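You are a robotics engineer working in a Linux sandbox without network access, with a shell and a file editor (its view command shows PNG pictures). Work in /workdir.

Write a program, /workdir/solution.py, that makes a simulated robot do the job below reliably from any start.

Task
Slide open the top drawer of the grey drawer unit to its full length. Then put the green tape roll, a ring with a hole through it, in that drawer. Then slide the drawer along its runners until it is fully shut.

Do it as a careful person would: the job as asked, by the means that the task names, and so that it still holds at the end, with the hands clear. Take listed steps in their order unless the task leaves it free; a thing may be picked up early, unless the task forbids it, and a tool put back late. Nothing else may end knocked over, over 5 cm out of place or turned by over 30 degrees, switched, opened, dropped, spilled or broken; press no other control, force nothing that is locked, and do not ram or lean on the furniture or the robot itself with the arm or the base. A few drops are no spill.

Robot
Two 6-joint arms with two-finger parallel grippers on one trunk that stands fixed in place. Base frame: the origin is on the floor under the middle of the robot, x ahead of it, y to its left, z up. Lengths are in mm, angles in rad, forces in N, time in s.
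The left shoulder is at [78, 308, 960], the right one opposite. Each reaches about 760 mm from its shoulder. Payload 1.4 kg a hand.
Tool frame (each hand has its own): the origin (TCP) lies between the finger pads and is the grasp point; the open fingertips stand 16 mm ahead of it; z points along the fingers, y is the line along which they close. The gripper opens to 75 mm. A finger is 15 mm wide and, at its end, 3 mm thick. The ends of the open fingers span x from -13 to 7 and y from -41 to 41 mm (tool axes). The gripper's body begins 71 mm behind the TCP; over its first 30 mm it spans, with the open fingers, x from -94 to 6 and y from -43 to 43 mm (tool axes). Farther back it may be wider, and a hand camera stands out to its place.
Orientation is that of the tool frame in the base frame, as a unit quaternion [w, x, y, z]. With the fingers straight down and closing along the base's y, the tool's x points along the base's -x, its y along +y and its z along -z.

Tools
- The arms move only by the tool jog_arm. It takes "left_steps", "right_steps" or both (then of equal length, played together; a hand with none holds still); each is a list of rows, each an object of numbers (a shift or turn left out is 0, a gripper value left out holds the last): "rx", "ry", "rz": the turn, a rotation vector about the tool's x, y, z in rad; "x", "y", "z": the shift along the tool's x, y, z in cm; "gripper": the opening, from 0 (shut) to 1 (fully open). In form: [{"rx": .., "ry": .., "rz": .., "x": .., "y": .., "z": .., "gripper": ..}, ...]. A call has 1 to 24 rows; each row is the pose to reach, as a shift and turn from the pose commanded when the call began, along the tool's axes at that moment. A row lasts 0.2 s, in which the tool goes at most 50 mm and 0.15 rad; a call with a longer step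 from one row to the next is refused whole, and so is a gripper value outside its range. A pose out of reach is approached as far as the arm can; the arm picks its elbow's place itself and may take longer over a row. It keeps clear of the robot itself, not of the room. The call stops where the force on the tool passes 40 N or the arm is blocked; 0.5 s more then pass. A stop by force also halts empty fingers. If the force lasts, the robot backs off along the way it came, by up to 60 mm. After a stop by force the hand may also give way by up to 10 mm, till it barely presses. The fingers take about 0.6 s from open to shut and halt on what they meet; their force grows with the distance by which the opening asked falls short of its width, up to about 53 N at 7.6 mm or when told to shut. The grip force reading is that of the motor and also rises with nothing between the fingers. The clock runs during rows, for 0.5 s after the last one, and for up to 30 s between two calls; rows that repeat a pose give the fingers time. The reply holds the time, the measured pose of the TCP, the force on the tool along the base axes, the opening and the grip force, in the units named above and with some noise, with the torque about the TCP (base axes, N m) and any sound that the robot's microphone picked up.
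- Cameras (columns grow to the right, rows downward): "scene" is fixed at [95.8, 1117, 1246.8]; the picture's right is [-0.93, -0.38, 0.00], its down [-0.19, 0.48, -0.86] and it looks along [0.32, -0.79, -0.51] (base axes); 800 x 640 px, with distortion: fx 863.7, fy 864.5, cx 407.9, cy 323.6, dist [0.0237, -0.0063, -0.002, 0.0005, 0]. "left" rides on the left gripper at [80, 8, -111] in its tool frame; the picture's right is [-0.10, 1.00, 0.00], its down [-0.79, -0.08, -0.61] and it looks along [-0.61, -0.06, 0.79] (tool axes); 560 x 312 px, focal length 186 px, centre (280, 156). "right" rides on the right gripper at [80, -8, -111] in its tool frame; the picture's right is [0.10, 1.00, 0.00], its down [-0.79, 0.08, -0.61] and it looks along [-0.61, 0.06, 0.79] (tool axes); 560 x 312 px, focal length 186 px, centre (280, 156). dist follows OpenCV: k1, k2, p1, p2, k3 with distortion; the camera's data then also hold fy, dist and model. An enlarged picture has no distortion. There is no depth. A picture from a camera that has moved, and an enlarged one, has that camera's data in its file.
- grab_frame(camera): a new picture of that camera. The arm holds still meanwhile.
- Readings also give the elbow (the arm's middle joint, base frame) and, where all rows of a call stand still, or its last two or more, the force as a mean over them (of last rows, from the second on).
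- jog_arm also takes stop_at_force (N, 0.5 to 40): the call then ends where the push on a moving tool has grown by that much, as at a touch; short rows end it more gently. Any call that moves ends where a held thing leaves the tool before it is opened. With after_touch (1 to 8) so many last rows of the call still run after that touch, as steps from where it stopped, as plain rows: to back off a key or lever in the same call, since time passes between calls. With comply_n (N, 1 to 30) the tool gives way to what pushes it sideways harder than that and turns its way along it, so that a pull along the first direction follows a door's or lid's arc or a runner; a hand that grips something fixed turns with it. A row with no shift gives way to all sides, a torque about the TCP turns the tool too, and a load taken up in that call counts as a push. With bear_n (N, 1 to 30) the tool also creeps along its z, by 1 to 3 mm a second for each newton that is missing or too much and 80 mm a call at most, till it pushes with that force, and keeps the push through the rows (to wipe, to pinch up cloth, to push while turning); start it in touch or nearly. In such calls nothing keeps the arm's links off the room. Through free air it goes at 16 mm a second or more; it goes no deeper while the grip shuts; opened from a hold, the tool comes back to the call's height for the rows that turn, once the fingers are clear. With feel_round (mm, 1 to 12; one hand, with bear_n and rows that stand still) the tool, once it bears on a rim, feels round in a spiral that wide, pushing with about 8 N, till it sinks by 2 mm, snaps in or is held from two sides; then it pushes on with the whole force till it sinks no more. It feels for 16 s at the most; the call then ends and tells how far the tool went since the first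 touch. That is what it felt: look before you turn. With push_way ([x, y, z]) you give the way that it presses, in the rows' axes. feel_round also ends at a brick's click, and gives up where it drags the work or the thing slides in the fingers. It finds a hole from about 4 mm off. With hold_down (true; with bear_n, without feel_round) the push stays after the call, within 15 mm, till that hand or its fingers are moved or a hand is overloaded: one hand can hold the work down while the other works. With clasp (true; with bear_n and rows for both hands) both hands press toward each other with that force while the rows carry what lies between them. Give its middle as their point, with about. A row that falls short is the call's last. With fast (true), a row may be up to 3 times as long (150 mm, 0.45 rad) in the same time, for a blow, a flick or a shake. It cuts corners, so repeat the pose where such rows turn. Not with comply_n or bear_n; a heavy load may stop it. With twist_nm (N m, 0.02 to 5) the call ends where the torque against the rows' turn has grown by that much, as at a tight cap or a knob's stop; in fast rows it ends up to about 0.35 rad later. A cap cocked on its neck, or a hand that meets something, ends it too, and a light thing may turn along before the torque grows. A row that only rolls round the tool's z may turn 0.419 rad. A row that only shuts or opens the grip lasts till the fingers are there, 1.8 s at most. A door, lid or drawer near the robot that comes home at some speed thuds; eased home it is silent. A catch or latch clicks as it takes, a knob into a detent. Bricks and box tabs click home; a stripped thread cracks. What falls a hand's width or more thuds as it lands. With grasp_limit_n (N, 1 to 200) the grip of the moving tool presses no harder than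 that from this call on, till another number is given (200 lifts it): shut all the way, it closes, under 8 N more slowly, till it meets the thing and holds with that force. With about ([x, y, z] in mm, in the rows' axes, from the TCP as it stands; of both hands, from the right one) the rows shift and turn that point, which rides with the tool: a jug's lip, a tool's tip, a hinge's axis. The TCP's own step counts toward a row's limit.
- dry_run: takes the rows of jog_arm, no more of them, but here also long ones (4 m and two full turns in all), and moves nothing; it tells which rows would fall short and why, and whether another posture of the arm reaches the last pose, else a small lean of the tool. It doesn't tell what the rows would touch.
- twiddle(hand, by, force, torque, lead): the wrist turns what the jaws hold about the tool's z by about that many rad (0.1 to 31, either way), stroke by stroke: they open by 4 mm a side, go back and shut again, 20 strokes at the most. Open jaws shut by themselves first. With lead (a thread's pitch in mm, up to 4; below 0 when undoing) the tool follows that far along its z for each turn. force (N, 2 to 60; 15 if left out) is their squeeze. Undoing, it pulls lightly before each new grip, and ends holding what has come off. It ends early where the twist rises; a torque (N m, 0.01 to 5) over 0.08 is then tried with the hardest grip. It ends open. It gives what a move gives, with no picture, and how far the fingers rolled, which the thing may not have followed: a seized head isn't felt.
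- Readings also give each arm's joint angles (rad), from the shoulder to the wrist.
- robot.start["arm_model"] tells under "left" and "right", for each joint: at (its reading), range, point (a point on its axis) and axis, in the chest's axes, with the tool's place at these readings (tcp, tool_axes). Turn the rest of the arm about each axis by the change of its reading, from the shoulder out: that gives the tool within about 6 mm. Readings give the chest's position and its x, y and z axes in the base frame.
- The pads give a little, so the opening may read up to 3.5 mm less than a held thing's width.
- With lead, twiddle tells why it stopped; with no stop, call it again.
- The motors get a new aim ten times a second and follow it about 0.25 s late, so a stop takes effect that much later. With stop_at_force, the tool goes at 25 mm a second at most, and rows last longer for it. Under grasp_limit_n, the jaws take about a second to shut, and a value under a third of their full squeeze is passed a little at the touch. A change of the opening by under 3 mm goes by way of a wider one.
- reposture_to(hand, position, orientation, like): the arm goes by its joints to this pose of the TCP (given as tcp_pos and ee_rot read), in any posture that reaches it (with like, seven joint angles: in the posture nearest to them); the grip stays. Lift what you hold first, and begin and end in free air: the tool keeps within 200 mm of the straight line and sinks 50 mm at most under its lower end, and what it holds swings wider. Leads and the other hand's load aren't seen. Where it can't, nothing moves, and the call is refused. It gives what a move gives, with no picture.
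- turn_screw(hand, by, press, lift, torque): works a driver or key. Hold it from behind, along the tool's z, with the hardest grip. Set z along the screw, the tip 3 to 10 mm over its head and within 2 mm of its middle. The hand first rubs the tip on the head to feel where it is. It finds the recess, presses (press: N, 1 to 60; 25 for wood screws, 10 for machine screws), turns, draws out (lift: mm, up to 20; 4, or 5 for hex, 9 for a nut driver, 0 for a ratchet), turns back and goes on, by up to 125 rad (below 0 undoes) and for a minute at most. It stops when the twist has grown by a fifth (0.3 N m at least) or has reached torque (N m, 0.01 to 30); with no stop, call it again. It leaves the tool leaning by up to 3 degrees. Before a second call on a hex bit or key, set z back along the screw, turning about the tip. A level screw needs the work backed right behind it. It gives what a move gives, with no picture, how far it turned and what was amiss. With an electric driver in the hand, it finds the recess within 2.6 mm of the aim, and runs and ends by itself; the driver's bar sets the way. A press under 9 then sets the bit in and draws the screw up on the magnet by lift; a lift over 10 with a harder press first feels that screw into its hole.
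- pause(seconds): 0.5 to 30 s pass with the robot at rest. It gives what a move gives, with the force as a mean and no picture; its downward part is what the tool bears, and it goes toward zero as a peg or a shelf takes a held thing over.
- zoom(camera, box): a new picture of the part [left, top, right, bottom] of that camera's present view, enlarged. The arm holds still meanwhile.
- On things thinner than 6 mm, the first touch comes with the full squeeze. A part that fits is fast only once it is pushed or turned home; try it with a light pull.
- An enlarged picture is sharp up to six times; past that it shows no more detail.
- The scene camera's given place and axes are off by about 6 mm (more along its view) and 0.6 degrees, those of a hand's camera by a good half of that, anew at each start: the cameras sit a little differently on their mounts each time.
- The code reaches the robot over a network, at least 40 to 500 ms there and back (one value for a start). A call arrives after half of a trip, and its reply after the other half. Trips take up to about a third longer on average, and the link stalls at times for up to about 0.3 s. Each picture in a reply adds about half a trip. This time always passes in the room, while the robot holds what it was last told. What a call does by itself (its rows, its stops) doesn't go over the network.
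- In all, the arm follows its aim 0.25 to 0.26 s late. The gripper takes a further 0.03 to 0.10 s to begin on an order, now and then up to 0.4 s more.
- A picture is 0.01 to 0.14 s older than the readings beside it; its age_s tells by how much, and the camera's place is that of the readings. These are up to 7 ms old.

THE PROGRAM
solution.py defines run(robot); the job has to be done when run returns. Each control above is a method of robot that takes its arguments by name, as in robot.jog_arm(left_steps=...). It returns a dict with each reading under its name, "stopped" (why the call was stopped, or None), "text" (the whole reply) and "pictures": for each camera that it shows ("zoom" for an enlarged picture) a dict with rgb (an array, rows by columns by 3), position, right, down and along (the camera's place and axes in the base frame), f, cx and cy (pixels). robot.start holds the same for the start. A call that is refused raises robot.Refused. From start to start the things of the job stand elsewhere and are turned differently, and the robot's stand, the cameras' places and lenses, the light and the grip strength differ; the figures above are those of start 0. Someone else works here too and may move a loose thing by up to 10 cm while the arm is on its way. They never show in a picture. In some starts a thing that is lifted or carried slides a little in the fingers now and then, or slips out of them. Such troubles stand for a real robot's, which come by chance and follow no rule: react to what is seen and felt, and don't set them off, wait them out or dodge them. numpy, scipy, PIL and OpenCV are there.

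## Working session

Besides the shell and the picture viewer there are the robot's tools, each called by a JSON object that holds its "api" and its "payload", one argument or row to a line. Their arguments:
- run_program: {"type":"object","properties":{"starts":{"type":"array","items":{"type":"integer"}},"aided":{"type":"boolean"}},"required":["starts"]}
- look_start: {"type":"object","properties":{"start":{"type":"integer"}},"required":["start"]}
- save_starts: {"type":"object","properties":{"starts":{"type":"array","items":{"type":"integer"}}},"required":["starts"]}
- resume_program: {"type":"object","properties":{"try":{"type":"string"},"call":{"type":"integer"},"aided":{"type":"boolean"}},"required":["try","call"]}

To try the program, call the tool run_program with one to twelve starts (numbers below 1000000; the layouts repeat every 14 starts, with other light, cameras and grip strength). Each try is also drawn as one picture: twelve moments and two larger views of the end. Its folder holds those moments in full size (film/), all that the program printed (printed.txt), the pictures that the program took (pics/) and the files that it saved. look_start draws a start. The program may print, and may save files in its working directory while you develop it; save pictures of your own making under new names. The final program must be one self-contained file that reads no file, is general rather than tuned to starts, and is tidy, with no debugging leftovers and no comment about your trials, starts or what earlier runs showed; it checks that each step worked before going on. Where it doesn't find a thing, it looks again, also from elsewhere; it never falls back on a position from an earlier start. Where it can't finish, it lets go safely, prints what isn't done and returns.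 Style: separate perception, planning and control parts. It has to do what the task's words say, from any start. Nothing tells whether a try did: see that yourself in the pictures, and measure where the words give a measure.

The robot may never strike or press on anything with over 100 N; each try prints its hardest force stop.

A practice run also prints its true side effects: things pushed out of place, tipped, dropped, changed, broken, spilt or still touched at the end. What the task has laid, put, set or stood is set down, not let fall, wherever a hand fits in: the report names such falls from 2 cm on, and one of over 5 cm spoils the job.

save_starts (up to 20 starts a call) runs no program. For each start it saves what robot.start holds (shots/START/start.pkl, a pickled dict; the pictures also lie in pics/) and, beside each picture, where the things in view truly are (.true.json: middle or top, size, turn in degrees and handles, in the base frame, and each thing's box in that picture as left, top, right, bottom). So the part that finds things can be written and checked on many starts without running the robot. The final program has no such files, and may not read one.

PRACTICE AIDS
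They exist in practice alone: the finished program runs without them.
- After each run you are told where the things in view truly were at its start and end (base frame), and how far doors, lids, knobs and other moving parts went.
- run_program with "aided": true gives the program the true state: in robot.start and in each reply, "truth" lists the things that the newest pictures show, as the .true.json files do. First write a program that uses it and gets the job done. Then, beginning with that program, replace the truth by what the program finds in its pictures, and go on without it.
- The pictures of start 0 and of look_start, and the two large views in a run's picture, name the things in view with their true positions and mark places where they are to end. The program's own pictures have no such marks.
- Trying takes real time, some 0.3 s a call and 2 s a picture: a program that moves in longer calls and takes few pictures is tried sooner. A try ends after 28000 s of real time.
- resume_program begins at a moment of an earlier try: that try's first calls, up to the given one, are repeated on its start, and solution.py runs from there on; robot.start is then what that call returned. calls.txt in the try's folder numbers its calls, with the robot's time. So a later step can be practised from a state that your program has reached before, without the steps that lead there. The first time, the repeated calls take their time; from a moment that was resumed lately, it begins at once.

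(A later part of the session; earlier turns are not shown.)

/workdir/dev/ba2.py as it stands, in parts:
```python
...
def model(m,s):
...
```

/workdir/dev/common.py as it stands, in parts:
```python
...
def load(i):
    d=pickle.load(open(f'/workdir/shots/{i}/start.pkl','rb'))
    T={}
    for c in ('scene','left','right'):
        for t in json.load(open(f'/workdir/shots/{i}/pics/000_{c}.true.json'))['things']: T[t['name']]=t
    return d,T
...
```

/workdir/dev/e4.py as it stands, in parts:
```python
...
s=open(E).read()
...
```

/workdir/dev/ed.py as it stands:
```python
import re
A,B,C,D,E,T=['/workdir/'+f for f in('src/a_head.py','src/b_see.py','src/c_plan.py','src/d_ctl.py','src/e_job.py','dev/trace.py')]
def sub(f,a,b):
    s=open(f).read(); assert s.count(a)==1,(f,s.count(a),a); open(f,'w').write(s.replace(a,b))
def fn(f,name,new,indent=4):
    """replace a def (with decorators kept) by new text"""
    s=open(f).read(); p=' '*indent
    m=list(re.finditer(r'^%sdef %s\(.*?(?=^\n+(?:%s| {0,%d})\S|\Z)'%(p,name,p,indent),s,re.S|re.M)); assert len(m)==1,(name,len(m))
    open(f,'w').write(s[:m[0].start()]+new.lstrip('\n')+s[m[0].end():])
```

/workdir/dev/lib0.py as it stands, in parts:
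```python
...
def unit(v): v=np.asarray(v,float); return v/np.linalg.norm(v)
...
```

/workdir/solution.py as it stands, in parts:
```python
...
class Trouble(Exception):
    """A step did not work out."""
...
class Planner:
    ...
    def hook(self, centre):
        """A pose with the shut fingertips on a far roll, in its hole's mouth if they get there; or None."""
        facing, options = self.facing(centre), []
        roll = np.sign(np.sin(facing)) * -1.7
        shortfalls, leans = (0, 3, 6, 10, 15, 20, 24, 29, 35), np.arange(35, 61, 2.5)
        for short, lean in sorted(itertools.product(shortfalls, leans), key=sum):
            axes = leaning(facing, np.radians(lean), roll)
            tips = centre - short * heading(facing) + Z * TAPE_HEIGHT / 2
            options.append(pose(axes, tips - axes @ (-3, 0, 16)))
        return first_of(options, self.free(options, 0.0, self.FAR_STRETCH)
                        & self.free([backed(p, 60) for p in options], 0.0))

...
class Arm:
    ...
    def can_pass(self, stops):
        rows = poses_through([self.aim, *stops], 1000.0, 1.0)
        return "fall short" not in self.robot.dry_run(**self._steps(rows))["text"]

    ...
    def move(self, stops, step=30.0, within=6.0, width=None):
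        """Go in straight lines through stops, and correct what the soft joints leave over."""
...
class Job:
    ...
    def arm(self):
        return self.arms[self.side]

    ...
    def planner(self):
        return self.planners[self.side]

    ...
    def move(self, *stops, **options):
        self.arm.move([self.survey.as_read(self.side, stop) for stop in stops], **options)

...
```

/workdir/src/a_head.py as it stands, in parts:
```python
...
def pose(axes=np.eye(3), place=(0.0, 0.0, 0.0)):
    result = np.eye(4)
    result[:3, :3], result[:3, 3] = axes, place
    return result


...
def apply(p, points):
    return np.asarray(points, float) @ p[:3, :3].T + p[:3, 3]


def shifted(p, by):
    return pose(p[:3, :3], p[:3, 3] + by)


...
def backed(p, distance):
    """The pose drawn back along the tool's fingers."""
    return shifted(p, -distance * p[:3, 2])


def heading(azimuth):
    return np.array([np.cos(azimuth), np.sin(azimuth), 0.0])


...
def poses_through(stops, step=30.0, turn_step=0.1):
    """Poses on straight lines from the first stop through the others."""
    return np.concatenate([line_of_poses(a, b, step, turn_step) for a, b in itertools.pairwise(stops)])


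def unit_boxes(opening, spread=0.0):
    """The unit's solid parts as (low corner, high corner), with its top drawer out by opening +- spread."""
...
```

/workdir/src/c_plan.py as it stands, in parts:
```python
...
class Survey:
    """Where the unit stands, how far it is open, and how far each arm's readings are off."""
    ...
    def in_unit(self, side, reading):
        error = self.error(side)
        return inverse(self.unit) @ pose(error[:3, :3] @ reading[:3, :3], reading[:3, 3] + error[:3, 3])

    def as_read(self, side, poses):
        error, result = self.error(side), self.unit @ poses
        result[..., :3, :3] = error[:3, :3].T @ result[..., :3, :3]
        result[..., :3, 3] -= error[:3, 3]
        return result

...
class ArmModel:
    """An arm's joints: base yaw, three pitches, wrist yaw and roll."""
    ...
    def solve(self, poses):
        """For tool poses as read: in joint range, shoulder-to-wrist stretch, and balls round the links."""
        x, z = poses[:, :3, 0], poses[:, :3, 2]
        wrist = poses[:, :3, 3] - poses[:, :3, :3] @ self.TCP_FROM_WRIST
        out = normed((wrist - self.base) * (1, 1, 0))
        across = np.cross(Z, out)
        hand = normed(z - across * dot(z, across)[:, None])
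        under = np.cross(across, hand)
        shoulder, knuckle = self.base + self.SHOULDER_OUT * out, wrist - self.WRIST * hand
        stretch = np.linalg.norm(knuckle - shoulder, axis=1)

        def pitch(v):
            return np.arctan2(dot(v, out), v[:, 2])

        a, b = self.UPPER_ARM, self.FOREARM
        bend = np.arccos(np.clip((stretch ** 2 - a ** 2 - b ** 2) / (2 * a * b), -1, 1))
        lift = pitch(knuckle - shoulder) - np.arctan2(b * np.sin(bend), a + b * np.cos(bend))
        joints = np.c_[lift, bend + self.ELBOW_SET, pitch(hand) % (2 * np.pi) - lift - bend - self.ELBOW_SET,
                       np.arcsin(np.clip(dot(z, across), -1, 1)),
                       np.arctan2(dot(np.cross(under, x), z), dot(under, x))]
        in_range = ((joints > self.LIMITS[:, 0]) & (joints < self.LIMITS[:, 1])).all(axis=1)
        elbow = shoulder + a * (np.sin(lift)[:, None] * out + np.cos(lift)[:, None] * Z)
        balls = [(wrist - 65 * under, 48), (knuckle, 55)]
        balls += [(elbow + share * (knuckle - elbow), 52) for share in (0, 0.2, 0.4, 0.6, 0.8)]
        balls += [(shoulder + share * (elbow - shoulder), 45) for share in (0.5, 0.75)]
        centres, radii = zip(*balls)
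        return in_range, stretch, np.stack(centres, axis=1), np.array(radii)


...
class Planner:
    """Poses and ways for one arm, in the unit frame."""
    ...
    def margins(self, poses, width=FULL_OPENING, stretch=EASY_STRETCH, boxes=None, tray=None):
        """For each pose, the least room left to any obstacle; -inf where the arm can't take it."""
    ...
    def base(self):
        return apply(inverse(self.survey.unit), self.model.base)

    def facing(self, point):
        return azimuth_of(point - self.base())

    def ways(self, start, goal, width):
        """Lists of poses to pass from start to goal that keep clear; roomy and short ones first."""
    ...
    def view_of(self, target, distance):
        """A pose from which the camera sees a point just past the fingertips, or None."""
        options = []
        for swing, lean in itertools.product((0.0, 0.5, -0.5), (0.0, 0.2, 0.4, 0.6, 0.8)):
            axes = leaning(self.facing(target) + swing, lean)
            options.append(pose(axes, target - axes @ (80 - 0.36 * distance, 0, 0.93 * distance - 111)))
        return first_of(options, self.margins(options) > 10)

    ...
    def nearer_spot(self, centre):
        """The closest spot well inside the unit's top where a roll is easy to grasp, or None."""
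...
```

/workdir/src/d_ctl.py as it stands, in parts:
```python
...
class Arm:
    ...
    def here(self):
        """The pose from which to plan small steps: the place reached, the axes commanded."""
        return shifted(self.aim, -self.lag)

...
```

```bash
cd /workdir; cat src/e_job.py
```

```text
# ======================================================================================
# The job
# ======================================================================================

class Job:
    """The steps of the job. Poses here are in the unit frame."""

    def __init__(self, robot):
        self.robot = robot
        self.survey = Survey()
        self.arms = {side: Arm(robot, side) for side in ("left", "right")}
        chest = np.array(robot.start["chest position"])
        self.planners = {side: Planner(side, ArmModel(robot.start["arm_model"][side], chest), self.survey)
                         for side in self.arms}
        self.side, self.parked, self.misses = None, set(), Counter()
        self.tray = self.wide_view = self.held = None

    # ---- The working arm ----

    @property
    def arm(self):
        return self.arms[self.side]

    @property
    def planner(self):
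        return self.planners[self.side]

    @property
    def tool(self):
        return self.survey.in_unit(self.side, self.arm.tool)

    @property
    def here(self):
        return self.survey.in_unit(self.side, self.arm.here)

    def move(self, *stops, **options):
        self.arm.move([self.survey.as_read(self.side, stop) for stop in stops], **options)

    def travel(self, goal, width=None):
        """Go to a pose by a way that keeps clear of the unit and of the robot itself."""
        for stops in itertools.islice(self.planner.ways(self.here, goal, max(width or 0, self.arm.width)), 8):
            if self.arm.can_pass(self.survey.as_read(self.side, np.array(stops))):
                return self.move(*stops, width=width)
        raise Trouble(f"no clear way for the {self.side} arm")

    def go_home(self):
        self.travel(self.survey.in_unit(self.side, self.arm.home), FULL_OPENING)

    def use(self, side):
        """Work with one arm from now on, with the other folded out of its way."""
        for other in set(self.arms) - {side} - self.parked:
            if other == self.side:
                self.go_home()
            arm = self.arms[other]
            parking = self.planners[other].parking(self.survey.in_unit(other, arm.home))
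            arm.move([raised(arm.here, 900.0), self.survey.as_read(other, parking)], 45.0, 30.0)
            self.parked.add(other)
        self.side = side
        if side in self.parked:
            self.arm.move([raised(self.arm.home, 900.0)], 45.0, 30.0)
            self.parked.remove(side)

    def plan_with_either(self, plan):
        """Make a plan with the working arm or else the other one, and take that arm."""
        for side in sorted(self.arms, key=lambda side: side != self.side):
            result = plan(self.planners[side])
            if result is not None:
                self.use(side)
                return result
        return None

    # ---- Looking ----

    def look(self):
        """Take a picture and fit the unit to it. Tells whether the fit is good."""
        survey = self.survey
        self.wide_view = view = self.arm.view()
        doubts = survey.doubts(self.side, view.tool)
        fit = fit_unit(view, UnitFit(self.tool, survey.opening), *doubts, survey.opening_doubt)
        if fit is None or fit.score < 40 or fit.share < 0.5:
            return False
        survey.add(self.side, view.tool, fit.tool)
        survey.opening = fit.opening
        return True

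    def look_from(self, goal, width=None):
        """Go to a pose and look; if the unit is not made out, again from close by."""
        for aside in ((0, 0, 0), (0, 0, 25), (15, 20, 45), (15, -20, 45)):
            self.travel(shifted(goal, aside), width)
            if self.look():
                return
        raise Trouble("the drawer unit was not made out")

    def look_toward(self, point):
        """Look at a point from above it. Tells whether the arm has a pose for that."""
        goal = self.planner.view_of(point, 370.0)
        if goal is not None:
            self.travel(goal, FULL_OPENING)
            self.look()
        return goal is not None

    def find_unit(self):
        for swing, lean in ((0.0, 0.0), (0.0, 0.3), (0.6, 0.2), (-0.6, 0.2), (0.0, -0.25)):
            sightings = []
            for side, arm in self.arms.items():
                if swing or lean:
                    arm.move([pose(leaning(swing, lean), arm.home[:3, 3] + 30 * Z)], within=40.0)
                view = arm.view()
                sightings.append((search_unit(view) or UnitFit(view.tool, 0.0), side, view.tool))
            fit, side, reading = max(sightings, key=lambda entry: entry[0].score * entry[0].share)
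            if fit.score > 45 and fit.share > 0.6:
                self.survey.add(side, reading, fit.tool)
                self.survey.errors.clear()
                return
        raise Trouble("the drawer unit was not found")

    def look_into_drawer(self, share):
        """Look down on the open drawer, from a share of the way between its back and its front."""
        goal = self.planner.tray_view(share * (TRAY_FRONT + self.survey.opening))
        if goal is None:
            raise Trouble("no place to look into the drawer from")
        self.look_from(goal, 0.0)
        return self.wide_view, self.tool @ self.wide_view.mount

    def tape_in(self, view):
        return find_tape(view, self.tool @ view.mount, self.survey.opening)

    def locate_tape(self):
        """Find the roll: from here, by the scene camera, then from over the top and the tray."""
        tape = self.tape_in(self.arm.view())
        if tape is None:
            rows, columns = self.robot.start["pictures"]["scene"]["rgb"].shape[:2]
            view = View(self.robot.zoom(camera="scene", box=[0, 0, columns, rows])["pictures"]["zoom"])
            tape = find_tape(view, inverse(self.survey.unit) @ view.camera, self.survey.opening)
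        for target in ((-150, 0, TOP), (100, 0, TRAY_FLOOR), (-250, 0, TOP), (280, 0, TRAY_FLOOR)):
            if tape is None and self.look_toward(np.array(target)):
                tape = self.tape_in(self.wide_view)
        if tape is None:
            raise Trouble("the green tape roll was not found")
        floor = TOP if tape.centre[2] > (TOP + TRAY_RIM) / 2 else TRAY_FLOOR
        return Tape(np.r_[tape.centre[:2], floor + TAPE_HEIGHT / 2], Z)

    def close_view(self, point):
        """An enlarged picture around a point given in the tool frame."""
        return self.arm.view(self.wide_view.project(self.wide_view.mount, point), 2.0)

    def sight_tape(self, expected):
        """The roll seen from close by. Raises Trouble if it is not about where expected."""
        view = self.close_view(apply(inverse(self.tool), expected.centre))
        tape = find_tape_near(view, self.tool @ view.mount, expected, 5.0, 0.03)
        if tape is None:
            raise Trouble("the roll is not where it was seen")
        return tape

    # ---- Sliding the drawer ----

    def take_hold(self, hold):
        """Grip the drawer. Gives the place along the hold where that was."""
        survey = self.survey

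        def place():
            return survey.opening if hold.start is None else hold.start

        if self.side not in survey.errors:
            options = [backed(hold.at(place()), distance) for distance in (130, 110, 90, 70)]
            self.look_from(options[np.minimum(self.planner.margins(options), 10).argmax()], FULL_OPENING)
        if hold.start is None and survey.opening_doubt > 5:
            self.look_from(raised(backed(hold.at(place()), hold.depth), PANEL_TOP + 45), hold.width)
            survey.opening_doubt = 4.0
        self.look_from(backed(hold.at(place()), hold.depth), hold.width)
        try:
            self.move(backed(hold.at(place()), hold.depth - 25), step=12.0, within=3.0)
            self.move(hold.at(place()), step=8.0, within=4.0)
            if not 7 < self.arm.set_fingers(0.0) < hold.thickness + 6:
                raise Trouble("the grip on the drawer missed")
        except Trouble:
            self.let_go(hold)
            raise
        self.arm.relax()
        return place()

    def let_go(self, hold):
        self.arm.set_fingers(hold.width)
        self.move(backed(self.here, hold.depth), step=15.0, within=9.0)

    def slide(self, sense, room):
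        """Take the held drawer out (1) or in (-1), no farther than room. Tells whether it met its stop.

        It starts and ends in small steps, felt one by one. On the way out the arm's links run ahead
        with the aim, so there the aim is held to the room.
        """
        arm, survey = self.arm, self.survey
        way, begun, opening, clicks = sense * survey.unit[:3, 0], arm.tool[:3, 3], survey.opening, arm.clicks
        end, survey.opening_doubt = survey.full_opening() if sense > 0 else 0.0, 10.0
        went, running_lag = 0.0, 32.0
        while (spare := room - went - (arm.lag @ way if sense > 0 else 0.0)) > 5:
            left, caught = sense * (end - survey.opening), sense > 0 and survey.opening < 15
            if caught:
                advance, step = 55.0, 2.5
            elif left > 45 and went > 8:
                advance, step = left - 30, 10.0
            else:
                advance, step = np.clip((27 + arm.force @ way) / 1.6, 5.0, 12.0), 2.5
            advance, before = min(advance, spare), went
            try:
                in_reach = arm.push(way * advance, step)
            finally:
                went = (arm.tool[:3, 3] - begun) @ way
                survey.opening = float(np.clip(opening + sense * went, 0, TRAVEL))
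            if arm.width < 5:
                raise Trouble("the drawer slipped from the fingers")
            if sense < 0 and arm.clicks > clicks:
                arm.push(way * 6, 2.0)
                return True
            if went > 10 and went - before > 0.7 * advance:
                running_lag = arm.lag @ way
            stalled = arm.lag @ way > running_lag + (15 if sense > 0 and left <= 45 else 24)
            if stalled or -arm.force @ way > 22 or np.linalg.norm(arm.force) > 30:
                return left <= 45
            if not in_reach:
                break
        return False

    def choose_hold(self, sense):
        """The best hold for a stroke. The working arm comes first, a spot that gave trouble last."""
        options = [(hold.worth + 800 * (side == self.side) - 500 * self.misses[side, hold.spot], side, hold)
                   for side, planner in self.planners.items()
                   for hold in planner.holds(sense, self.survey.in_unit(side, self.arms[side].tool))]
        if not options:
            raise Trouble("no hold on the drawer is in reach")
        return max(options, key=lambda option: option[0])[1:]

    def stroke(self, sense):
        """One stroke out (sense 1) or in (-1). Tells whether the drawer came to its stop."""
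        side, hold = self.choose_hold(sense)
        try:
            self.use(side)
            place = self.take_hold(hold)
        except Trouble:
            self.misses[side, hold.spot] += 1
            raise
        try:
            return self.slide(sense, hold.room(sense, place))
        finally:
            self.arm.relax()
            self.let_go(hold)

    def open_drawer(self):
        if not any(self.stroke(1) for _ in range(6)):
            raise Trouble("the drawer did not come to its stop")
        views = [self.look_into_drawer(share) for share in (0.55, 0.25)]
        full = self.survey.full_opening()
        if self.survey.opening < full - 10:
            raise Trouble(f"the drawer is only {self.survey.opening:.0f} mm open")
        if full < TRAVEL - 10:
            print(f"  the robot's column stops the drawer about {full:.0f} of {TRAVEL:.0f} mm out")
        self.survey.opening, self.survey.opening_doubt = full, 2.0
        self.tray = TrayMap(full)
        for view, camera in views:
            self.tray.add(view, camera)

    def shut_drawer(self):
        for _ in range(6):
            if self.stroke(-1) or self.survey.opening < 30:
                self.look_from(self.here)
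                if self.survey.opening < 4:
                    return
        raise Trouble(f"the drawer is still {self.survey.opening:.0f} mm open")

    # ---- Moving the roll ----

    def close_in(self, tape, goal, distances):
        """Approach a pose that was planned for the roll, and follow what the camera shows of the roll."""
        offset = goal[:3, 3] - tape.centre
        for distance in distances:
            tape = self.sight_tape(tape)
            goal = pose(goal[:3, :3], tape.centre + offset)
            if not np.isfinite(self.planner.margins(goal, stretch=Planner.FULL_STRETCH)[0]):
                raise Trouble("the roll lies farther off than it seemed")
            self.move(backed(goal, distance), step=8.0, within=2.0)
        return tape, goal

    def drag_nearer(self, tape, press):
        """Draw a roll that lies too far for a grasp closer, with the fingertips in its hole."""
        hook = self.plan_with_either(lambda planner: planner.hook(tape.centre))
        spot = self.planner.nearer_spot(tape.centre)
        if hook is None or spot is None:
            self.look_toward(tape.centre)
            raise Trouble("the roll lies beyond the fingertips' reach")
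        self.travel(backed(hook, 60), 0.0)
        self.look()
        try:
            tape, _ = self.close_in(tape, shifted(hook, Z * 6), (22.0, 0.0))
            way = self.survey.unit[:3, :3] @ (spot - tape.centre) * (1, 1, 0)
            self.arm.push(-Z * press, 4.0)
            self.arm.push(way, 5.0)
            self.arm.push(Z * press, 6.0)
        finally:
            self.rise()

    def rise(self):
        above = shifted(self.here, Z * 25)
        self.move(above, backed(above, 45), step=10.0, within=12.0)

    def pick(self, tape):
        """Grasp the roll and lift it a little. Tells whether it was near enough for that."""
        tray = self.tray if tape.centre[2] < TRAY_RIM else None
        grasp = self.plan_with_either(lambda planner: planner.grasp(tape.centre, tray))
        if grasp is None:
            return False
        self.travel(backed(grasp, 70), FULL_OPENING)
        self.look()
        try:
            tape, grasp = self.close_in(tape, grasp, (28.0, 0.0))
            held = self.sight_tape(tape).seen_from(inverse(self.tool))
            if np.linalg.norm(held.centre - apply(inverse(grasp), tape.centre)) > 9:
                raise Trouble("the roll is not well between the fingers")
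            if self.arm.set_fingers(0.0) < 2 * TAPE_RADIUS - 9:
                raise Trouble("the grasp on the roll missed")
        except Trouble:
            self.release()
            raise
        self.held = Tape(held.centre * (1, 0, 1), held.axis)
        self.carry(shifted(self.here, Z * 24), step=5.0, within=10.0)
        return True

    def carry(self, *stops, **options):
        """Move with the roll, and see how it sits in the fingers then."""
        try:
            self.move(*stops, **options)
        finally:
            if self.arm.width < TAPE_RADIUS:
                self.held = None
        if self.held is None:
            raise Trouble("the roll slipped from the fingers")
        view = self.close_view(self.held.centre)
        self.held = find_tape_near(view, view.mount, self.held, 15.0, 0.2) or self.held

    def release(self):
        self.arm.set_fingers(FULL_OPENING)
        self.held = None
        self.rise()

    def lower_onto(self, floor):
        tape = self.held.seen_from(self.tool)
        self.move(shifted(self.here, Z * (floor - 2 + tape.half_height() - tape.centre[2])), step=5.0)
        self.release()

    def lay_in_drawer(self):
        here = self.here
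        rest = self.planner.set_down(here[:3, :3], self.held, self.tray)
        if rest is None:
            raise Trouble("no free place in the drawer is in reach")
        over = raised(shifted(rest, Z * 80), here[2, 3])
        level = raised(here, over[2, 3])
        inward = shifted(level, Y * (np.clip(level[1, 3], -110, 110) - level[1, 3]))
        self.carry(level, inward, over, shifted(rest, Z * 25), step=18.0)
        self.look()
        self.move(shifted(rest, Z * 15), step=8.0, within=4.0)
        self.lower_onto(TRAY_FLOOR)

    def stow_tape(self):
        for press in (18.0, 24.0, 30.0, 30.0):
            if self.held is not None:
                break
            tape = self.locate_tape()
            if not self.pick(tape):
                if tape.centre[2] < TRAY_RIM:
                    print("  the roll lies in the drawer where it can't be grasped, so it stays there")
                    return
                self.drag_nearer(tape, press)
        if self.held is None:
            raise Trouble("the roll stays out of reach")
        self.lay_in_drawer()
        if self.locate_tape().centre[2] > TRAY_RIM:
            raise Trouble("the roll is not in the drawer")

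    # ---- All steps ----

    def clear_hand(self):
        if self.held is not None:
            self.lower_onto(TOP if self.held.seen_from(self.tool).centre[0] < FRONT else TRAY_FLOOR)
        if self.side is not None:
            self.go_home()

    def attempt(self, step, tries):
        for _ in range(tries):
            try:
                step()
                return True
            except (Trouble, self.robot.Refused) as trouble:
                print(f"  {trouble}")
        return False

    def run(self):
        steps = [("find the drawer unit", self.find_unit, 1),
                 ("open the top drawer fully", self.open_drawer, 4),
                 ("put the green tape roll in the drawer", self.stow_tape, 8),
                 ("shut the drawer", self.shut_drawer, 4)]
        while steps and self.attempt(*steps[0][1:]):
            print(f"Done: {steps.pop(0)[0]}")
        self.attempt(self.clear_hand, 2)
        for name, _, _ in steps:
            print(f"Not done: {name}")


def run(robot):
    Job(robot).run()
```

```bash
cd /workdir; cat dev/far.py; cat dev/build.sh; cat dev/tr.sh; cat runs/029_start12/printed.txt | head -60; tail -40 runs/029_start12/calls.txt
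```

```text
# ---- development: nudge the roll out to the edge of reach, once ----
_drag=Job.drag_nearer; _PUSHED=[]
def _pushing(s,tape,press):
    if not _PUSHED:
        _PUSHED.append(1)
        target=724
        P=s.planner; f=P.facing(tape.centre); o=heading(f); b=P.base()*(1,1,0); D=np.linalg.norm((tape.centre-b)[:2])
        axes=leaning(f,np.radians(55),np.sign(np.sin(f))*-1.7)
        at=lambda x,z: pose(axes,b+o*x+Z*z-axes@(-3,0,16))
        s.travel(at(D-60,680),0.0); s.look(); tape=s.sight_tape(tape)
        f=P.facing(tape.centre); o=heading(f); b=P.base()*(1,1,0)
        s.move(at(D-50,611),step=8.,within=2.); s.move(at(target-33,611),step=4.,within=2.); s.move(at(D-70,680),step=10.,within=12.)
        _log('PUSHED to',target); raise Trouble('nudged')
    P=s.planner; _log('FAR',np.linalg.norm((tape.centre-P.base())[:2]))
    return _drag(s,tape,press)
Job.drag_nearer=_pushing
cd /workdir; cat src/[a-e]_*.py > solution.py; [ "$1" = clean ] || cat dev/trace.py >> solution.py; python3 -m py_compile solution.py && rm -rf __pycache__
# tr.sh run from to : trace lines between two call numbers
awk -v a=$2 -v b=$3 '$1+0>=a&&$1~/^[0-9]+$/{on=1} $1+0>b&&$1~/^[0-9]+$/{exit} on' /workdir/runs/$1*/trace.txt | sed 's/(the readings are.*//; s/approached as far as the arm can//; s/np.float64//g' | cut -c1-200
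Done: find the drawer unit
Done: open the top drawer fully
  the right arm stopped in row 5 (right hand): the force on the tool passed its limit at 40 N (the readings are from after the stop); the commanded pose is now the measured one
  no clear way for the right arm
  no clear way for the right arm
  no clear way for the right arm
  no clear way for the right arm
  no clear way for the right arm
  no clear way for the right arm
  no clear way for the right arm
  no clear way for the right arm
  no clear way for the right arm
Not done: put the green tape roll in the drawer
Not done: shut the drawer
43 90.3 s jog_arm
44 92.0 s jog_arm
45 93.9 s jog_arm
46 95.7 s jog_arm
47 97.5 s jog_arm
48 99.4 s jog_arm
49 101.2 s jog_arm
50 103.0 s jog_arm
51 104.8 s jog_arm
52 107.2 s jog_arm
53 108.4 s jog_arm
54 110.0 s jog_arm
55 111.0 s jog_arm
56 111.6 s dry_run
57 115.6 s jog_arm
58 116.6 s jog_arm
59 116.9 s zoom
60 118.8 s dry_run
61 120.5 s jog_arm
62 121.5 s jog_arm
63 121.8 s zoom
64 124.0 s zoom
65 124.9 s dry_run
66 130.5 s jog_arm
67 132.7 s jog_arm
68 133.7 s jog_arm
69 134.0 s zoom
70 135.1 s zoom
71 138.1 s jog_arm
72 139.1 s jog_arm
73 142.7 s jog_arm
74 144.3 s jog_arm
75 146.1 s jog_arm
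76 146.4 s zoom
77 148.1 s zoom
78 149.8 s zoom
79 151.6 s zoom
80 153.3 s zoom
81 154.9 s zoom
82 156.8 s zoom
```

```bash
cd /workdir; ls runs | tail -20; tail -60 runs/029_start12/trace.txt | cut -c1-260
```

```text
025_start3081
025_start4095
025_start5108
025_start6121
025_start7133
025_start8146
025_start9160
026_start152
027_start12
027_start21
027_start23
027_start26
027_start7
027_start9
028_start12
028_start21
028_start23
029_start12
029_start21
029_start23
>> locate_tape
64 TAPE (([-133.8, -24.8, 609.7]), [0.03, 0.02, 1.0]) true (([-134., -24., 609.]), 0) (([-2., -60., 500.]), 0)
>> pick
66 t130 r 24 [-24.9 9.5 690.9] lag [-3.9 2.4 5. ] [-0.3 -0.8 -0.1] F [-4 -1 0] w 0.0 
67 t133 r 7 [-68.9 -1.6 696.7] lag [3. 0.5 -7.9] [0.6 -0.5 0.1] F [3 2 5] w 0.0 
68 t134 r 1 [-64.4 -3.3 688.9] lag [3.3 0.7 -7.3] [0.5 -0.4 0.2] F [0 0 2] w 0.0 
69 FIT score 84 share 0.79 open 455.0 true 455.0 chg [1.3 -0.1 -2.1] [3.1 6.2 12.2 0. ] yaw 178.7 mount [-1.2 3.9 2.7]
70 TAPE (([-132.7, -28.7, 612.7]), [0.03, -0.01, 1.0]) true (([-134., -24., 609.]), 0)
71 t138 r 10 [-76.2 -8.5 622.3] lag [5.3 -0. -5.8] [0.8 0.4 0.1] F [3 1 4] w 0.0 
72 t139 r 1 [-72.6 -8.8 619.9] lag [6.1 -1.1 -5.2] [0.4 0.4 0.1] F [0 1 2] w 0.0 
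73 t143 r 14 [-114.3 -27.9 609.3] lag [-3.6 -2. 5.9] [-1.2 -0. 0.1] F [-2 0 -1] w 0.0 
74 t144 r 4 [-134.3 -33.3 643.1] lag [6.6 2.6 -16.7] [2.1 -0.3 0.4] F [1 1 3] w 0.0 
75 t146 r 6 [-118. -28.3 610.2] lag [-0.4 1.7 -4.1] [-0.3 -0.1 0.1] F [-2 -1 -4] w 0.0 stopped in row 5 (right hand): the force on the tool passed its limit at 40 N (the readings are from after the stop); the commanded pose is now the measured one 
>> locate_tape
76 TAPE (([-178.2, -41.9, 603.7]), [-0.03, 0.0, 1.0]) true (([-179., -37., 609.]), 0) (([-2., -60., 500.]), 0)
>> pick
FAR 733.5806248289925
>> drag_nearer 18.0
!! drag_nearer no clear way for the right arm
>> locate_tape
77 TAPE (([-185. , -43.3, 611.6]), [-0.01, 0.0, 1.0]) true (([-179., -37., 609.]), 0) (([-2., -60., 500.]), 0)
>> pick
FAR 740.4812282198644
>> drag_nearer 18.0
!! drag_nearer no clear way for the right arm
>> locate_tape
78 TAPE (([-184.9, -43.5, 611.8]), [-0.01, 0.01, 1.0]) true (([-179., -37., 609.]), 0) (([-2., -60., 500.]), 0)
>> pick
FAR 740.4149769589268
>> drag_nearer 18.0
!! drag_nearer no clear way for the right arm
>> locate_tape
79 TAPE (([-185. , -43.3, 611.7]), [-0.02, 0.0, 1.0]) true (([-179., -37., 609.]), 0) (([-2., -60., 500.]), 0)
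>> pick
FAR 740.4928675934872
>> drag_nearer 18.0
!! drag_nearer no clear way for the right arm
>> locate_tape
80 TAPE (([-185.3, -43.4, 611.6]), [-0.01, 0.0, 1.0]) true (([-179., -37., 609.]), 0) (([-2., -60., 500.]), 0)
>> pick
FAR 740.7335400571968
>> drag_nearer 18.0
!! drag_nearer no clear way for the right arm
>> locate_tape
81 TAPE (([-185.2, -43.4, 611.6]), [-0.01, 0.01, 1.0]) true (([-179., -37., 609.]), 0) (([-2., -60., 500.]), 0)
>> pick
FAR 740.7122494075575
>> drag_nearer 18.0
!! drag_nearer no clear way for the right arm
>> locate_tape
82 TAPE (([-185.2, -43.4, 611.6]), [-0.01, -0.0, 1.0]) true (([-179., -37., 609.]), 0) (([-2., -60., 500.]), 0)
>> pick
FAR 740.7336503262828
>> drag_nearer 18.0
!! drag_nearer no clear way for the right arm
>> clear_hand
!! clear_hand no clear way for the right arm
>> clear_hand
!! clear_hand no clear way for the right arm
cpu 39.849178191
```

```bash
cd /workdir; ls runs/029_start12 runs/029_start12/pics | head -60; cat dev/trace.py; ls dev
```

```text
runs/029_start12:
calls.txt
film
film.png
pics
printed.txt
rec.pkl
solution.py
trace.txt

runs/029_start12/pics:
000_left.json
000_left.png
000_right.json
000_right.png
000_scene.json
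000_scene.png
001_zoom.json
001_zoom.png
002_zoom.json
002_zoom.png
008_zoom.json
008_zoom.png
013_zoom.json
013_zoom.png
028_zoom.json
028_zoom.png
031_zoom.json
031_zoom.png
048_zoom.json
048_zoom.png
076_zoom.json
076_zoom.png
081_zoom.json
081_zoom.png
082_zoom.json
082_zoom.png
088_zoom.json
088_zoom.png
089_zoom.json
089_zoom.png
097_zoom.json
097_zoom.png
098_zoom.json
098_zoom.png
099_zoom.json
099_zoom.png
100_zoom.json
100_zoom.png
101_zoom.json
101_zoom.png
102_zoom.json
102_zoom.png
104_zoom.json
104_zoom.png


# ---- development trace ----
import pickle as _pk, time as _tm
np.set_printoptions(precision=1, suppress=True, linewidth=170)
_LOG=open('trace.txt','w'); _REC=[]; _JOB=[]; _TU=[]
def _log(*a): print(re.sub(r' +',' ',' '.join(map(str,a))).replace('[ ','[').replace('array',''),file=_LOG,flush=True)
def _truth(r):
    t=r.get('truth') or []; t=t['things'] if isinstance(t,dict) else t
    return {x['name']+('' if x['name']!='insulating tape' else str(x['centre'])):x for x in t}
def _lag(side,l,r,U):
    a=_JOB[0].arms[side].aim@pose(turn([l['rx'],l['ry'],l['rz']]),np.array([l['x'],l['y'],l['z']])*10); q=r[side+'_ee_rot']
    return 'lag',U[:3,:3].T@(a[:3,3]-r[side+'_tcp_pos']),np.degrees(turn_vector(Rotation.from_quat([*q[1:],q[0]]).as_matrix().T@a[:3,:3]))
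class _Spy:
    def __init__(s,robot): s._r=robot; s.start=robot.start; s.Refused=robot.Refused; s.n=0; s.truth=None
    def __getattr__(s,name):
        def call(**k):
            s.n+=1; r=getattr(s._r,name)(**k)
            if name=='jog_arm':
                s.last=r
                side='left' if 'left_steps' in k else 'right'; rows=k[side+'_steps']; l=rows[-1]
                ex=[x for x in r['text'].split('\n') if not x.startswith(('left_','right_','t:','chest','stop')) and 'joints allow' not in x]
                U=_JOB[0].survey.unit
                _log(s.n,'t%.0f'%r['t'],side[0],len(rows),_JOB[0].survey.in_unit(side,pose(place=r[side+'_tcp_pos']))[:3,3],*_lag(side,l,r,U),'F',(U[:3,:3].T@r[side+'_contact_force']).round().astype(int),'w',r[side+'_gripper_width'],r['stopped'] or '',ex or '')
            elif name=='dry_run':
                if 'short' in r['text']: _log(s.n,'dry',r['text'][24:130])
            else: s.truth=_truth(r)
            return r
        return call
def _wrap(name,show):
    f=globals()[name]
    def g(*a,**k):
        r=f(*a,**k); show(r,*a,**k); return r
    globals()[name]=g
def _pack(v): return dict(png=cv2.imencode('.png',v.rgb)[1],**{k:x for k,x in vars(v).items() if k not in('rgb','shade','hidden','colours')},hid=cv2.imencode('.png',v.hidden)[1])
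def _fit(r,v,guess,*d):
    j=_JOB[0]
    if j.side is None: return
    now=j.robot.truth.get('top drawer unit drawer',{}).get('now')
    _REC.append(dict(n=j.robot.n,q=j.robot.last[j.side+'_joint angles'],side=j.side,now=now,kind='unit',view=_pack(v),guess=vars(guess),doubt=d,fit=r and vars(r)))
    c=r.change_from(guess) if r else np.zeros(7)
    _log(j.robot.n,'  FIT',r and 'score %.0f share %.2f open %.1f'%(r.score,r.share,r.opening),'true',now,'chg',np.degrees(c[:3]),c[3:],'yaw %.1f'%np.degrees(azimuth_of(j.survey.unit[:,0])),'mount',j.arm.mount_error)
def _tape(r,v,cam,*a):
    j=_JOB[0]; _REC.append(dict(n=j.robot.n,kind='tape',view=_pack(v),cam=cam,args=a,fit=r and vars(r)))
    tr=[(apply(inverse(_TU[0]),x['centre']),x['tilt']) for k,x in j.robot.truth.items() if k.startswith('insul')]
    _log(j.robot.n,'  TAPE',r and (r.centre,r.axis.round(2).tolist()),'true',*tr)
def _held(r,v,cam,guess,hd,td):
    if td<0.1: return _tape(r,v,cam,_JOB[0].survey.opening)
    j=_JOB[0]; _REC.append(dict(n=j.robot.n,kind='held',view=_pack(v),guess=vars(guess),fit=r and vars(r)))
    _log(j.robot.n,'  HELD',r and (r.centre,r.axis.round(2).tolist()),'guess',guess.centre,guess.axis.round(2).tolist())
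_wrap('fit_unit',_fit); _wrap('find_tape',_tape); _wrap('find_tape_near',_held)
def _note(cls,name):
    f=getattr(cls,name)
    def g(s,*a,**k):
        if cls is Job: _log('>>',name,*[round(x,2) for x in a if np.isscalar(x)])
        try: r=f(s,*a,**k)
        except Trouble as e: _log('!!',name,e); raise
        if name=='choose_hold': _log('   HOLD',r[0],r[1].low,r[1].high,r[1].origin[:3,3],r[1].origin[:3,2].round(2).tolist(),r[1].origin[:3,0].round(2).tolist(),r[1].start)
        if isinstance(r,np.ndarray) and r.ndim==2: _log('   ',name,s.side,r[:3,3],'lean %.0f az %.0f'%(np.degrees(np.arccos(min(1,-r[2,2]))),np.degrees(azimuth_of(-r[:,0]))))
        return r
    setattr(cls,name,g)
for _n in('stroke','choose_hold','take_hold','slide','look_into_drawer','locate_tape','drag_nearer','pick','lay_in_drawer','lower_onto','clear_hand'): _note(Job,_n)
for _n in('grasp','hook','set_down'): _note(Planner,_n)
def run(robot):
    t=_truth(robot.start).get('top drawer unit drawer')
    if t: a=normed(t['axis']); _TU.append(pose(np.array([a,np.cross(Z,a),Z]).T,np.array(t['handles'][0])*(1,1,0)))
    j=Job(_Spy(robot)); _JOB.append(j)
    try: j.run()
    finally:
        _pk.dump(dict(rec=_REC,tray=j.tray and vars(j.tray),unit=j.survey.unit,true=_TU,model=robot.start['arm_model']),open('rec.pkl','wb')); _log('cpu',_tm.process_time())
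ba.py
ba2.py
build.sh
common.py
drop.py
dv.py
e1.py
e2.py
e3.py
e4.py
ed.py
far.py
final_v1.py
fing.py
lib0.py
lst.py
m1.py
s0.png
s1.png
s2.png
sheet.py
show.sh
t1.py
t10.py
t2.py
t3.py
t4.py
t5.py
t6.py
t7.py
t8.pkl
t8.py
t9.py
tile.py
tr.sh
trace.py
v.png
```

```bash
cd /workdir; cat > dev/stuck.py <<'EOF'
import pickle, sys, numpy as np
sys.path.insert(0,'/workdir')
src=''.join(open('/workdir/src/%s.py'%n).read() for n in ('a_head','b_see','c_plan','d_ctl','e_job'))
exec(src)
np.set_printoptions(precision=2,suppress=True,linewidth=170)
R=pickle.load(open('/workdir/runs/029_start12/rec.pkl','rb'))
last=R['rec'][-1]; fit=[r for r in R['rec'] if r['kind']=='unit'][-1]
S=Survey(); S.unit=R['unit']; S.opening=455; S.opening_doubt=2
true=S.unit@fit['fit']['tool']; rd=fit['view']['tool']
S.errors['right']=pose(true[:3,:3]@rd[:3,:3].T,true[:3,3]-rd[:3,3])
P=Planner('right',ArmModel(R['model']['right'],np.array([0,0,960.])),S)
tool=last['view']['tool']; here=S.in_unit('right',tool); print(here)
print(P.model.solve(tool[None])[:2], P.margins(here,0.,np.inf))
for b in (10,20,40,60):
    p=backed(here,b); print(b,P.model.solve(S.as_read('right',p[None]))[:2],P.margins(p,0.,np.inf))
for b in (10,20,45,100):
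    p=shifted(here,Z*b); print('up',b,P.model.solve(S.as_read('right',p[None]))[:2],P.margins(p,0.,np.inf))
hook=P.hook(last['fit']['centre']*(1,1,0)+Z*609.5); print(hook)
print(len(list(itertools.islice(P.ways(here,backed(hook,60),0.),8))))
EOF
python3 dev/stuck.py
```

```text
[[   0.27   -0.58   -0.77 -117.95]
 [  -0.96   -0.07   -0.28  -28.34]
 [   0.1     0.81   -0.58  610.21]
 [   0.      0.      0.      1.  ]]
(array([ True]), array([515.98])) [-6.72]
10 (array([ True]), array([506.15])) [2.08]
20 (array([ True]), array([496.32])) [7.86]
40 (array([ True]), array([476.69])) [20.33]
60 (array([ True]), array([457.09])) [31.88]
up 10 (array([ True]), array([511.72])) [6.3]
up 20 (array([ True]), array([507.61])) [16.3]
up 45 (array([ True]), array([498.09])) [32.42]
up 100 (array([ True]), array([481.06])) [57.51]
NoneTraceback (most recent call last):
  File "/workdir/dev/stuck.py", line 19, in <module>
    print(len(list(itertools.islice(P.ways(here,backed(hook,60),0.),8))))
                                                ~~~~~~^^^^^^^^^
  File "<string>", line 88, in backed
TypeError: 'NoneType' object is not subscriptable
```

```bash
cd /workdir; sed -i '$d' dev/stuck.py; cat >> dev/stuck.py <<'EOF'
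c=last['fit']['centre']*(1,1,0)+Z*609.5
goal=P.view_of(c,370.); print(goal)
print(len(list(itertools.islice(P.ways(here,goal,75.),8))))
boxes=unit_boxes(455,4)
print(P.margins([here,goal],75.,np.inf,boxes))
out=heading(P.facing(here[:3,3]))
for up in (0,45,100):
  for away in (0,70,-70):
    o=shifted(here,Z*up+out*away); print(up,away,P.margins(poses_through([here,o],12.),75.,514,boxes))
b=P.base(); f=P.facing(c)
for D in range(715,750,3):
    cc=b*(1,1,0)+heading(f)*D+Z*609.5; h=P.hook(cc)
    print(D,None if h is None else (np.linalg.norm((apply(h,(-3,0,16))-cc)[:2]).round(1),np.degrees(np.arccos(-h[2,2])).round(1)), P.nearer_spot(cc))
EOF
python3 dev/stuck.py
```

```text
[[   0.27   -0.58   -0.77 -117.95]
 [  -0.96   -0.07   -0.28  -28.34]
 [   0.1     0.81   -0.58  610.21]
 [   0.      0.      0.      1.  ]]
(array([ True]), array([515.98])) [-6.72]
10 (array([ True]), array([506.15])) [2.08]
20 (array([ True]), array([496.32])) [7.86]
40 (array([ True]), array([476.69])) [20.33]
60 (array([ True]), array([457.09])) [31.88]
up 10 (array([ True]), array([511.72])) [6.3]
up 20 (array([ True]), array([507.61])) [16.3]
up 45 (array([ True]), array([498.09])) [32.42]
up 100 (array([ True]), array([481.06])) [57.51]
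None
[[  0.78   0.33  -0.53 -19.84]
 [  0.28  -0.94  -0.19  15.34]
 [ -0.56   0.    -0.83 771.85]
 [  0.     0.     0.     1.  ]]
8
[-33.14 102.8 ]
0 0 [-inf]
0 70 [-inf -inf -inf -inf -inf -inf]
0 -70 [-33.14 -33.14 -33.14 -28.14 -17.19  -6.25]
45 0 [-21.89 -10.64   0.61  11.86]
45 70 [-inf -inf -inf -inf -inf -inf -inf]
45 -70 [-26.71 -20.28 -13.85  -7.42  -0.99   5.43  11.86]
100 0 [-22.03 -10.92   0.2   11.31  22.42  33.53  44.64  53.05  57.51]
100 70 [-inf -inf -inf -inf -inf -inf -inf -inf -inf -inf -inf]
100 -70 [-24.05 -14.96  -5.86   3.23  12.32  21.41  30.5   39.59  48.68  57.77  66.86]
715 (np.float64(29.0), np.float64(57.5)) [-89.  152.  609.5]
718 (np.float64(29.0), np.float64(60.0)) [-89.  152.  609.5]
721 (np.float64(35.0), np.float64(57.5)) [-89.  152.  609.5]
724 (np.float64(35.0), np.float64(60.0)) [-89.  152.  609.5]
727 None [-89.  152.  609.5]
730 None [-89.  152.  609.5]
733 None [-89.  152.  609.5]
736 None [-89.  152.  609.5]
739 None [-89.  152.  609.5]
742 None [-89.  152.  609.5]
745 None [-89.  152.  609.5]
748 None [-89.  152.  609.5]
```

```bash
cd /workdir; ls shots | head -30 | tr '\n' ' '; cat >> dev/stuck.py <<'EOF'
st=pickle.load(open('/workdir/shots/12/start.pkl','rb'))
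w,x,y,z=st['right_ee_rot']; home=pose(Rotation.from_quat([x,y,z,w]).as_matrix(),st['right_tcp_pos'])
g=S.in_unit('right',home); print(g, P.model.base)
print('ways home',len(list(itertools.islice(P.ways(here,g,75.),8))), P.margins([here,g],75.,np.inf,boxes))
for b in (20,40,70):
    p=backed(here,b); print(b,len(list(itertools.islice(P.ways(p,g,75.),8))))
p=backed(shifted(here,Z*25),45); print(len(list(itertools.islice(P.ways(p,g,75.),8))))
EOF
python3 dev/stuck.py | tail -12
```

```text
0 1 10 11 12 13 14 15 16 17 18 19 2 20 21 22 23 24 25 26 27 28 29 3 30 31 32 33 4 5 742 None [-89.  152.  609.5]
745 None [-89.  152.  609.5]
748 None [-89.  152.  609.5]
[[  1.    -0.    -0.04 173.13]
 [ -0.    -1.     0.02 184.84]
 [ -0.04  -0.02  -1.   818.61]
 [  0.     0.     0.     1.  ]] [  60. -300.  960.]
ways home 8 [-33.14  74.71]
20 8
40 8
70 8
8
```

```bash
cd /workdir; diff <(cat src/[a-e]_*.py) runs/029_start12/solution.py | head -20; cat >> dev/stuck.py <<'EOF'
print('---')
PL=Planner('left',ArmModel(R['model']['left'],np.array([0,0,960.])),S)
print(PL.hook(c))
print(st['chest position'])
print(last['view']['tool'], last['n'])
EOF
python3 dev/stuck.py | tail -12; grep -n "^6[0-9] \|^7[0-9] " runs/029_start12/trace.txt | cut -c1-100 | head -3; cat runs/029_start12/pics/104_zoom.json
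```

```text
1484a1485,1571
> 
> 
> # ---- development trace ----
> import pickle as _pk, time as _tm
> np.set_printoptions(precision=1, suppress=True, linewidth=170)
> _LOG=open('trace.txt','w'); _REC=[]; _JOB=[]; _TU=[]
> def _log(*a): print(re.sub(r' +',' ',' '.join(map(str,a))).replace('[ ','[').replace('array',''),file=_LOG,flush=True)
> def _truth(r):
>     t=r.get('truth') or []; t=t['things'] if isinstance(t,dict) else t
>     return {x['name']+('' if x['name']!='insulating tape' else str(x['centre'])):x for x in t}
> def _lag(side,l,r,U):
>     a=_JOB[0].arms[side].aim@pose(turn([l['rx'],l['ry'],l['rz']]),np.array([l['x'],l['y'],l['z']])*10); q=r[side+'_ee_rot']
>     return 'lag',U[:3,:3].T@(a[:3,3]-r[side+'_tcp_pos']),np.degrees(turn_vector(Rotation.from_quat([*q[1:],q[0]]).as_matrix().T@a[:3,:3]))
> class _Spy:
>     def __init__(s,robot): s._r=robot; s.start=robot.start; s.Refused=robot.Refused; s.n=0; s.truth=None
>     def __getattr__(s,name):
>         def call(**k):
>             s.n+=1; r=getattr(s._r,name)(**k)
>             if name=='jog_arm':
ways home 8 [-33.14  74.71]
20 8
40 8
70 8
8
---
None
[-0.2, -0.0, 960.0]
[[ -0.26   0.62   0.74 699.  ]
 [  0.95   0.06   0.29 -78.1 ]
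 [  0.14   0.78  -0.61 596.4 ]
 [  0.     0.     0.     1.  ]] 82
69:61 t120 r 4 [97.6 47.8 729.1] lag [-1.4 3.1 -3.8] [0. 0.7 -0.1] F [10 6 3] w 0.0 
70:62 t122 r 1 [98.2 49.9 722.9] lag [-1.9 4.6 -4. ] [0.4 0.6 -0.2] F [5 3 2] w 0.0 
71:63 FIT score 191 share 0.87 open 459.8 true 455.0 chg [0.4 -0.2 0.3] [1.8 1.6 1.2 1.2] yaw 178.8 
{"position": [593.3, -33.1, 672.9], "right": [0.568, 0.1439, 0.8103], "down": [-0.2078, -0.9276, 0.3105], "along": [0.7964, -0.3447, -0.497], "f": 186.1, "cx": 280.0, "cy": 156.0, "age_s": 0.099}
```

```bash
cd /workdir; cat > dev/stuck2.py <<'EOF'
import pickle, sys, numpy as np
src=''.join(open('/workdir/src/%s.py'%n).read() for n in ('a_head','b_see','c_plan','d_ctl','e_job'))
src=src.replace("        in_range = ((joints","        self.j=joints\n        in_range = ((joints")
exec(src)
np.set_printoptions(precision=3,suppress=True,linewidth=170)
R=pickle.load(open('/workdir/runs/029_start12/rec.pkl','rb'))
print([(r['n'],r['kind']) for r in R['rec']])
last=R['rec'][-1]; fit=[r for r in R['rec'] if r['kind']=='unit'][-1]
M=ArmModel(R['model']['right'],np.array([0,0,960.]))
print(M.solve(last['view']['tool'][None])[:2],M.j)
print(fit['q'])
EOF
python3 dev/stuck2.py; sed -n 1,200p runs/029_start12/trace.txt | grep -n "FIT" | cut -c1-160
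```

```text
[(6, 'unit'), (10, 'unit'), (21, 'unit'), (24, 'unit'), (37, 'unit'), (59, 'unit'), (63, 'unit'), (64, 'tape'), (69, 'unit'), (70, 'tape'), (76, 'tape'), (77, 'tape'), (78, 'tape'), (79, 'tape'), (80, 'tape'), (81, 'tape'), (82, 'tape')]
(array([ True]), array([515.98])) [[ 1.991  0.298 -0.065  0.105  1.666]]
[0.225, 1.293, 0.0, 1.475, -0.55, 1.487, 1.66]
7:6 FIT score 113 share 0.78 open -0.0 true 0.0 chg [0.6 2.7 -1.4] [-1.3 -3.6 8.9 -0. ] yaw 177.8 mount [-1.2 3.9 2.7]
10:10 FIT score 138 share 0.84 open 0.0 true 0.0 chg [-0.1 -0.1 0.4] [-0.6 0.8 -1.2 0. ] yaw 178.1 mount [-1.2 3.9 2.7]
25:21 FIT score 85 share 0.69 open 158.4 true 160.2 chg [0.1 0.9 0.7] [-3.1 -2.9 -7.8 -5.2] yaw 178.2 mount [-1.2 3.9 2.7]
27:24 FIT score 91 share 0.73 open 159.8 true 160.2 chg [0.1 0.1 -0.1] [1.4 -0. 0.5 1.4] yaw 178.2 mount [-1.2 3.9 2.7]
44:37 FIT score 87 share 0.79 open 394.8 true 391.6 chg [0.6 -0.4 0.1] [4.8 1.2 3.3 0. ] yaw 178.2 mount [-1.2 3.9 2.7]
67:59 FIT score 165 share 0.77 open 458.6 true 455.0 chg [-1.6 -0.2 -0.4] [-3.5 -6.9 -3.3 3.6] yaw 178.4 mount [-1.2 3.9 2.7]
71:63 FIT score 191 share 0.87 open 459.8 true 455.0 chg [0.4 -0.2 0.3] [1.8 1.6 1.2 1.2] yaw 178.8 mount [-1.2 3.9 2.7]
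78:69 FIT score 84 share 0.79 open 455.0 true 455.0 chg [1.3 -0.1 -2.1] [3.1 6.2 12.2 0. ] yaw 178.7 mount [-1.2 3.9 2.7]
```

```bash
cd /workdir/dev; python3 - <<'EOF'
from ed import *
sub(E,'''        """Go to a pose by a way that keeps clear of the unit and of the robot itself."""
        for stops in itertools.islice(self.planner.ways(self.here, goal, max(width or 0, self.arm.width)), 8):
            if self.arm.can_pass(self.survey.as_read(self.side, np.array(stops))):
                return self.move(*stops, width=width)
        raise Trouble(f"no clear way for the {self.side} arm")
''','''        """Go to a pose by a way that keeps clear of the unit and the robot; out of a tight spot, back first."""
        for _ in range(3):
            here = self.here
            for stops in itertools.islice(self.planner.ways(here, goal, max(width or 0, self.arm.width)), 8):
                if self.arm.can_pass(self.survey.as_read(self.side, np.array(stops))):
                    return self.move(*stops, width=width)
            room, room_behind = self.planner.margins([here, backed(here, 40)], self.arm.width)
            if room >= min(room_behind, 10):
                break
            self.move(backed(here, 40), step=10.0, within=15.0)
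        raise Trouble(f"no clear way for the {self.side} arm")
''')
sub(C,"(0, 3, 6, 10, 15, 20, 24, 29, 35)","(0, 3, 6, 10, 15, 20, 24, 28)")
EOF
cd ..; sh dev/build.sh; cat dev/far.py >> solution.py; awk '{ if (length($0)>112) print FILENAME": "FNR": "length($0) }' src/*.py
```

```text
(no output)
```

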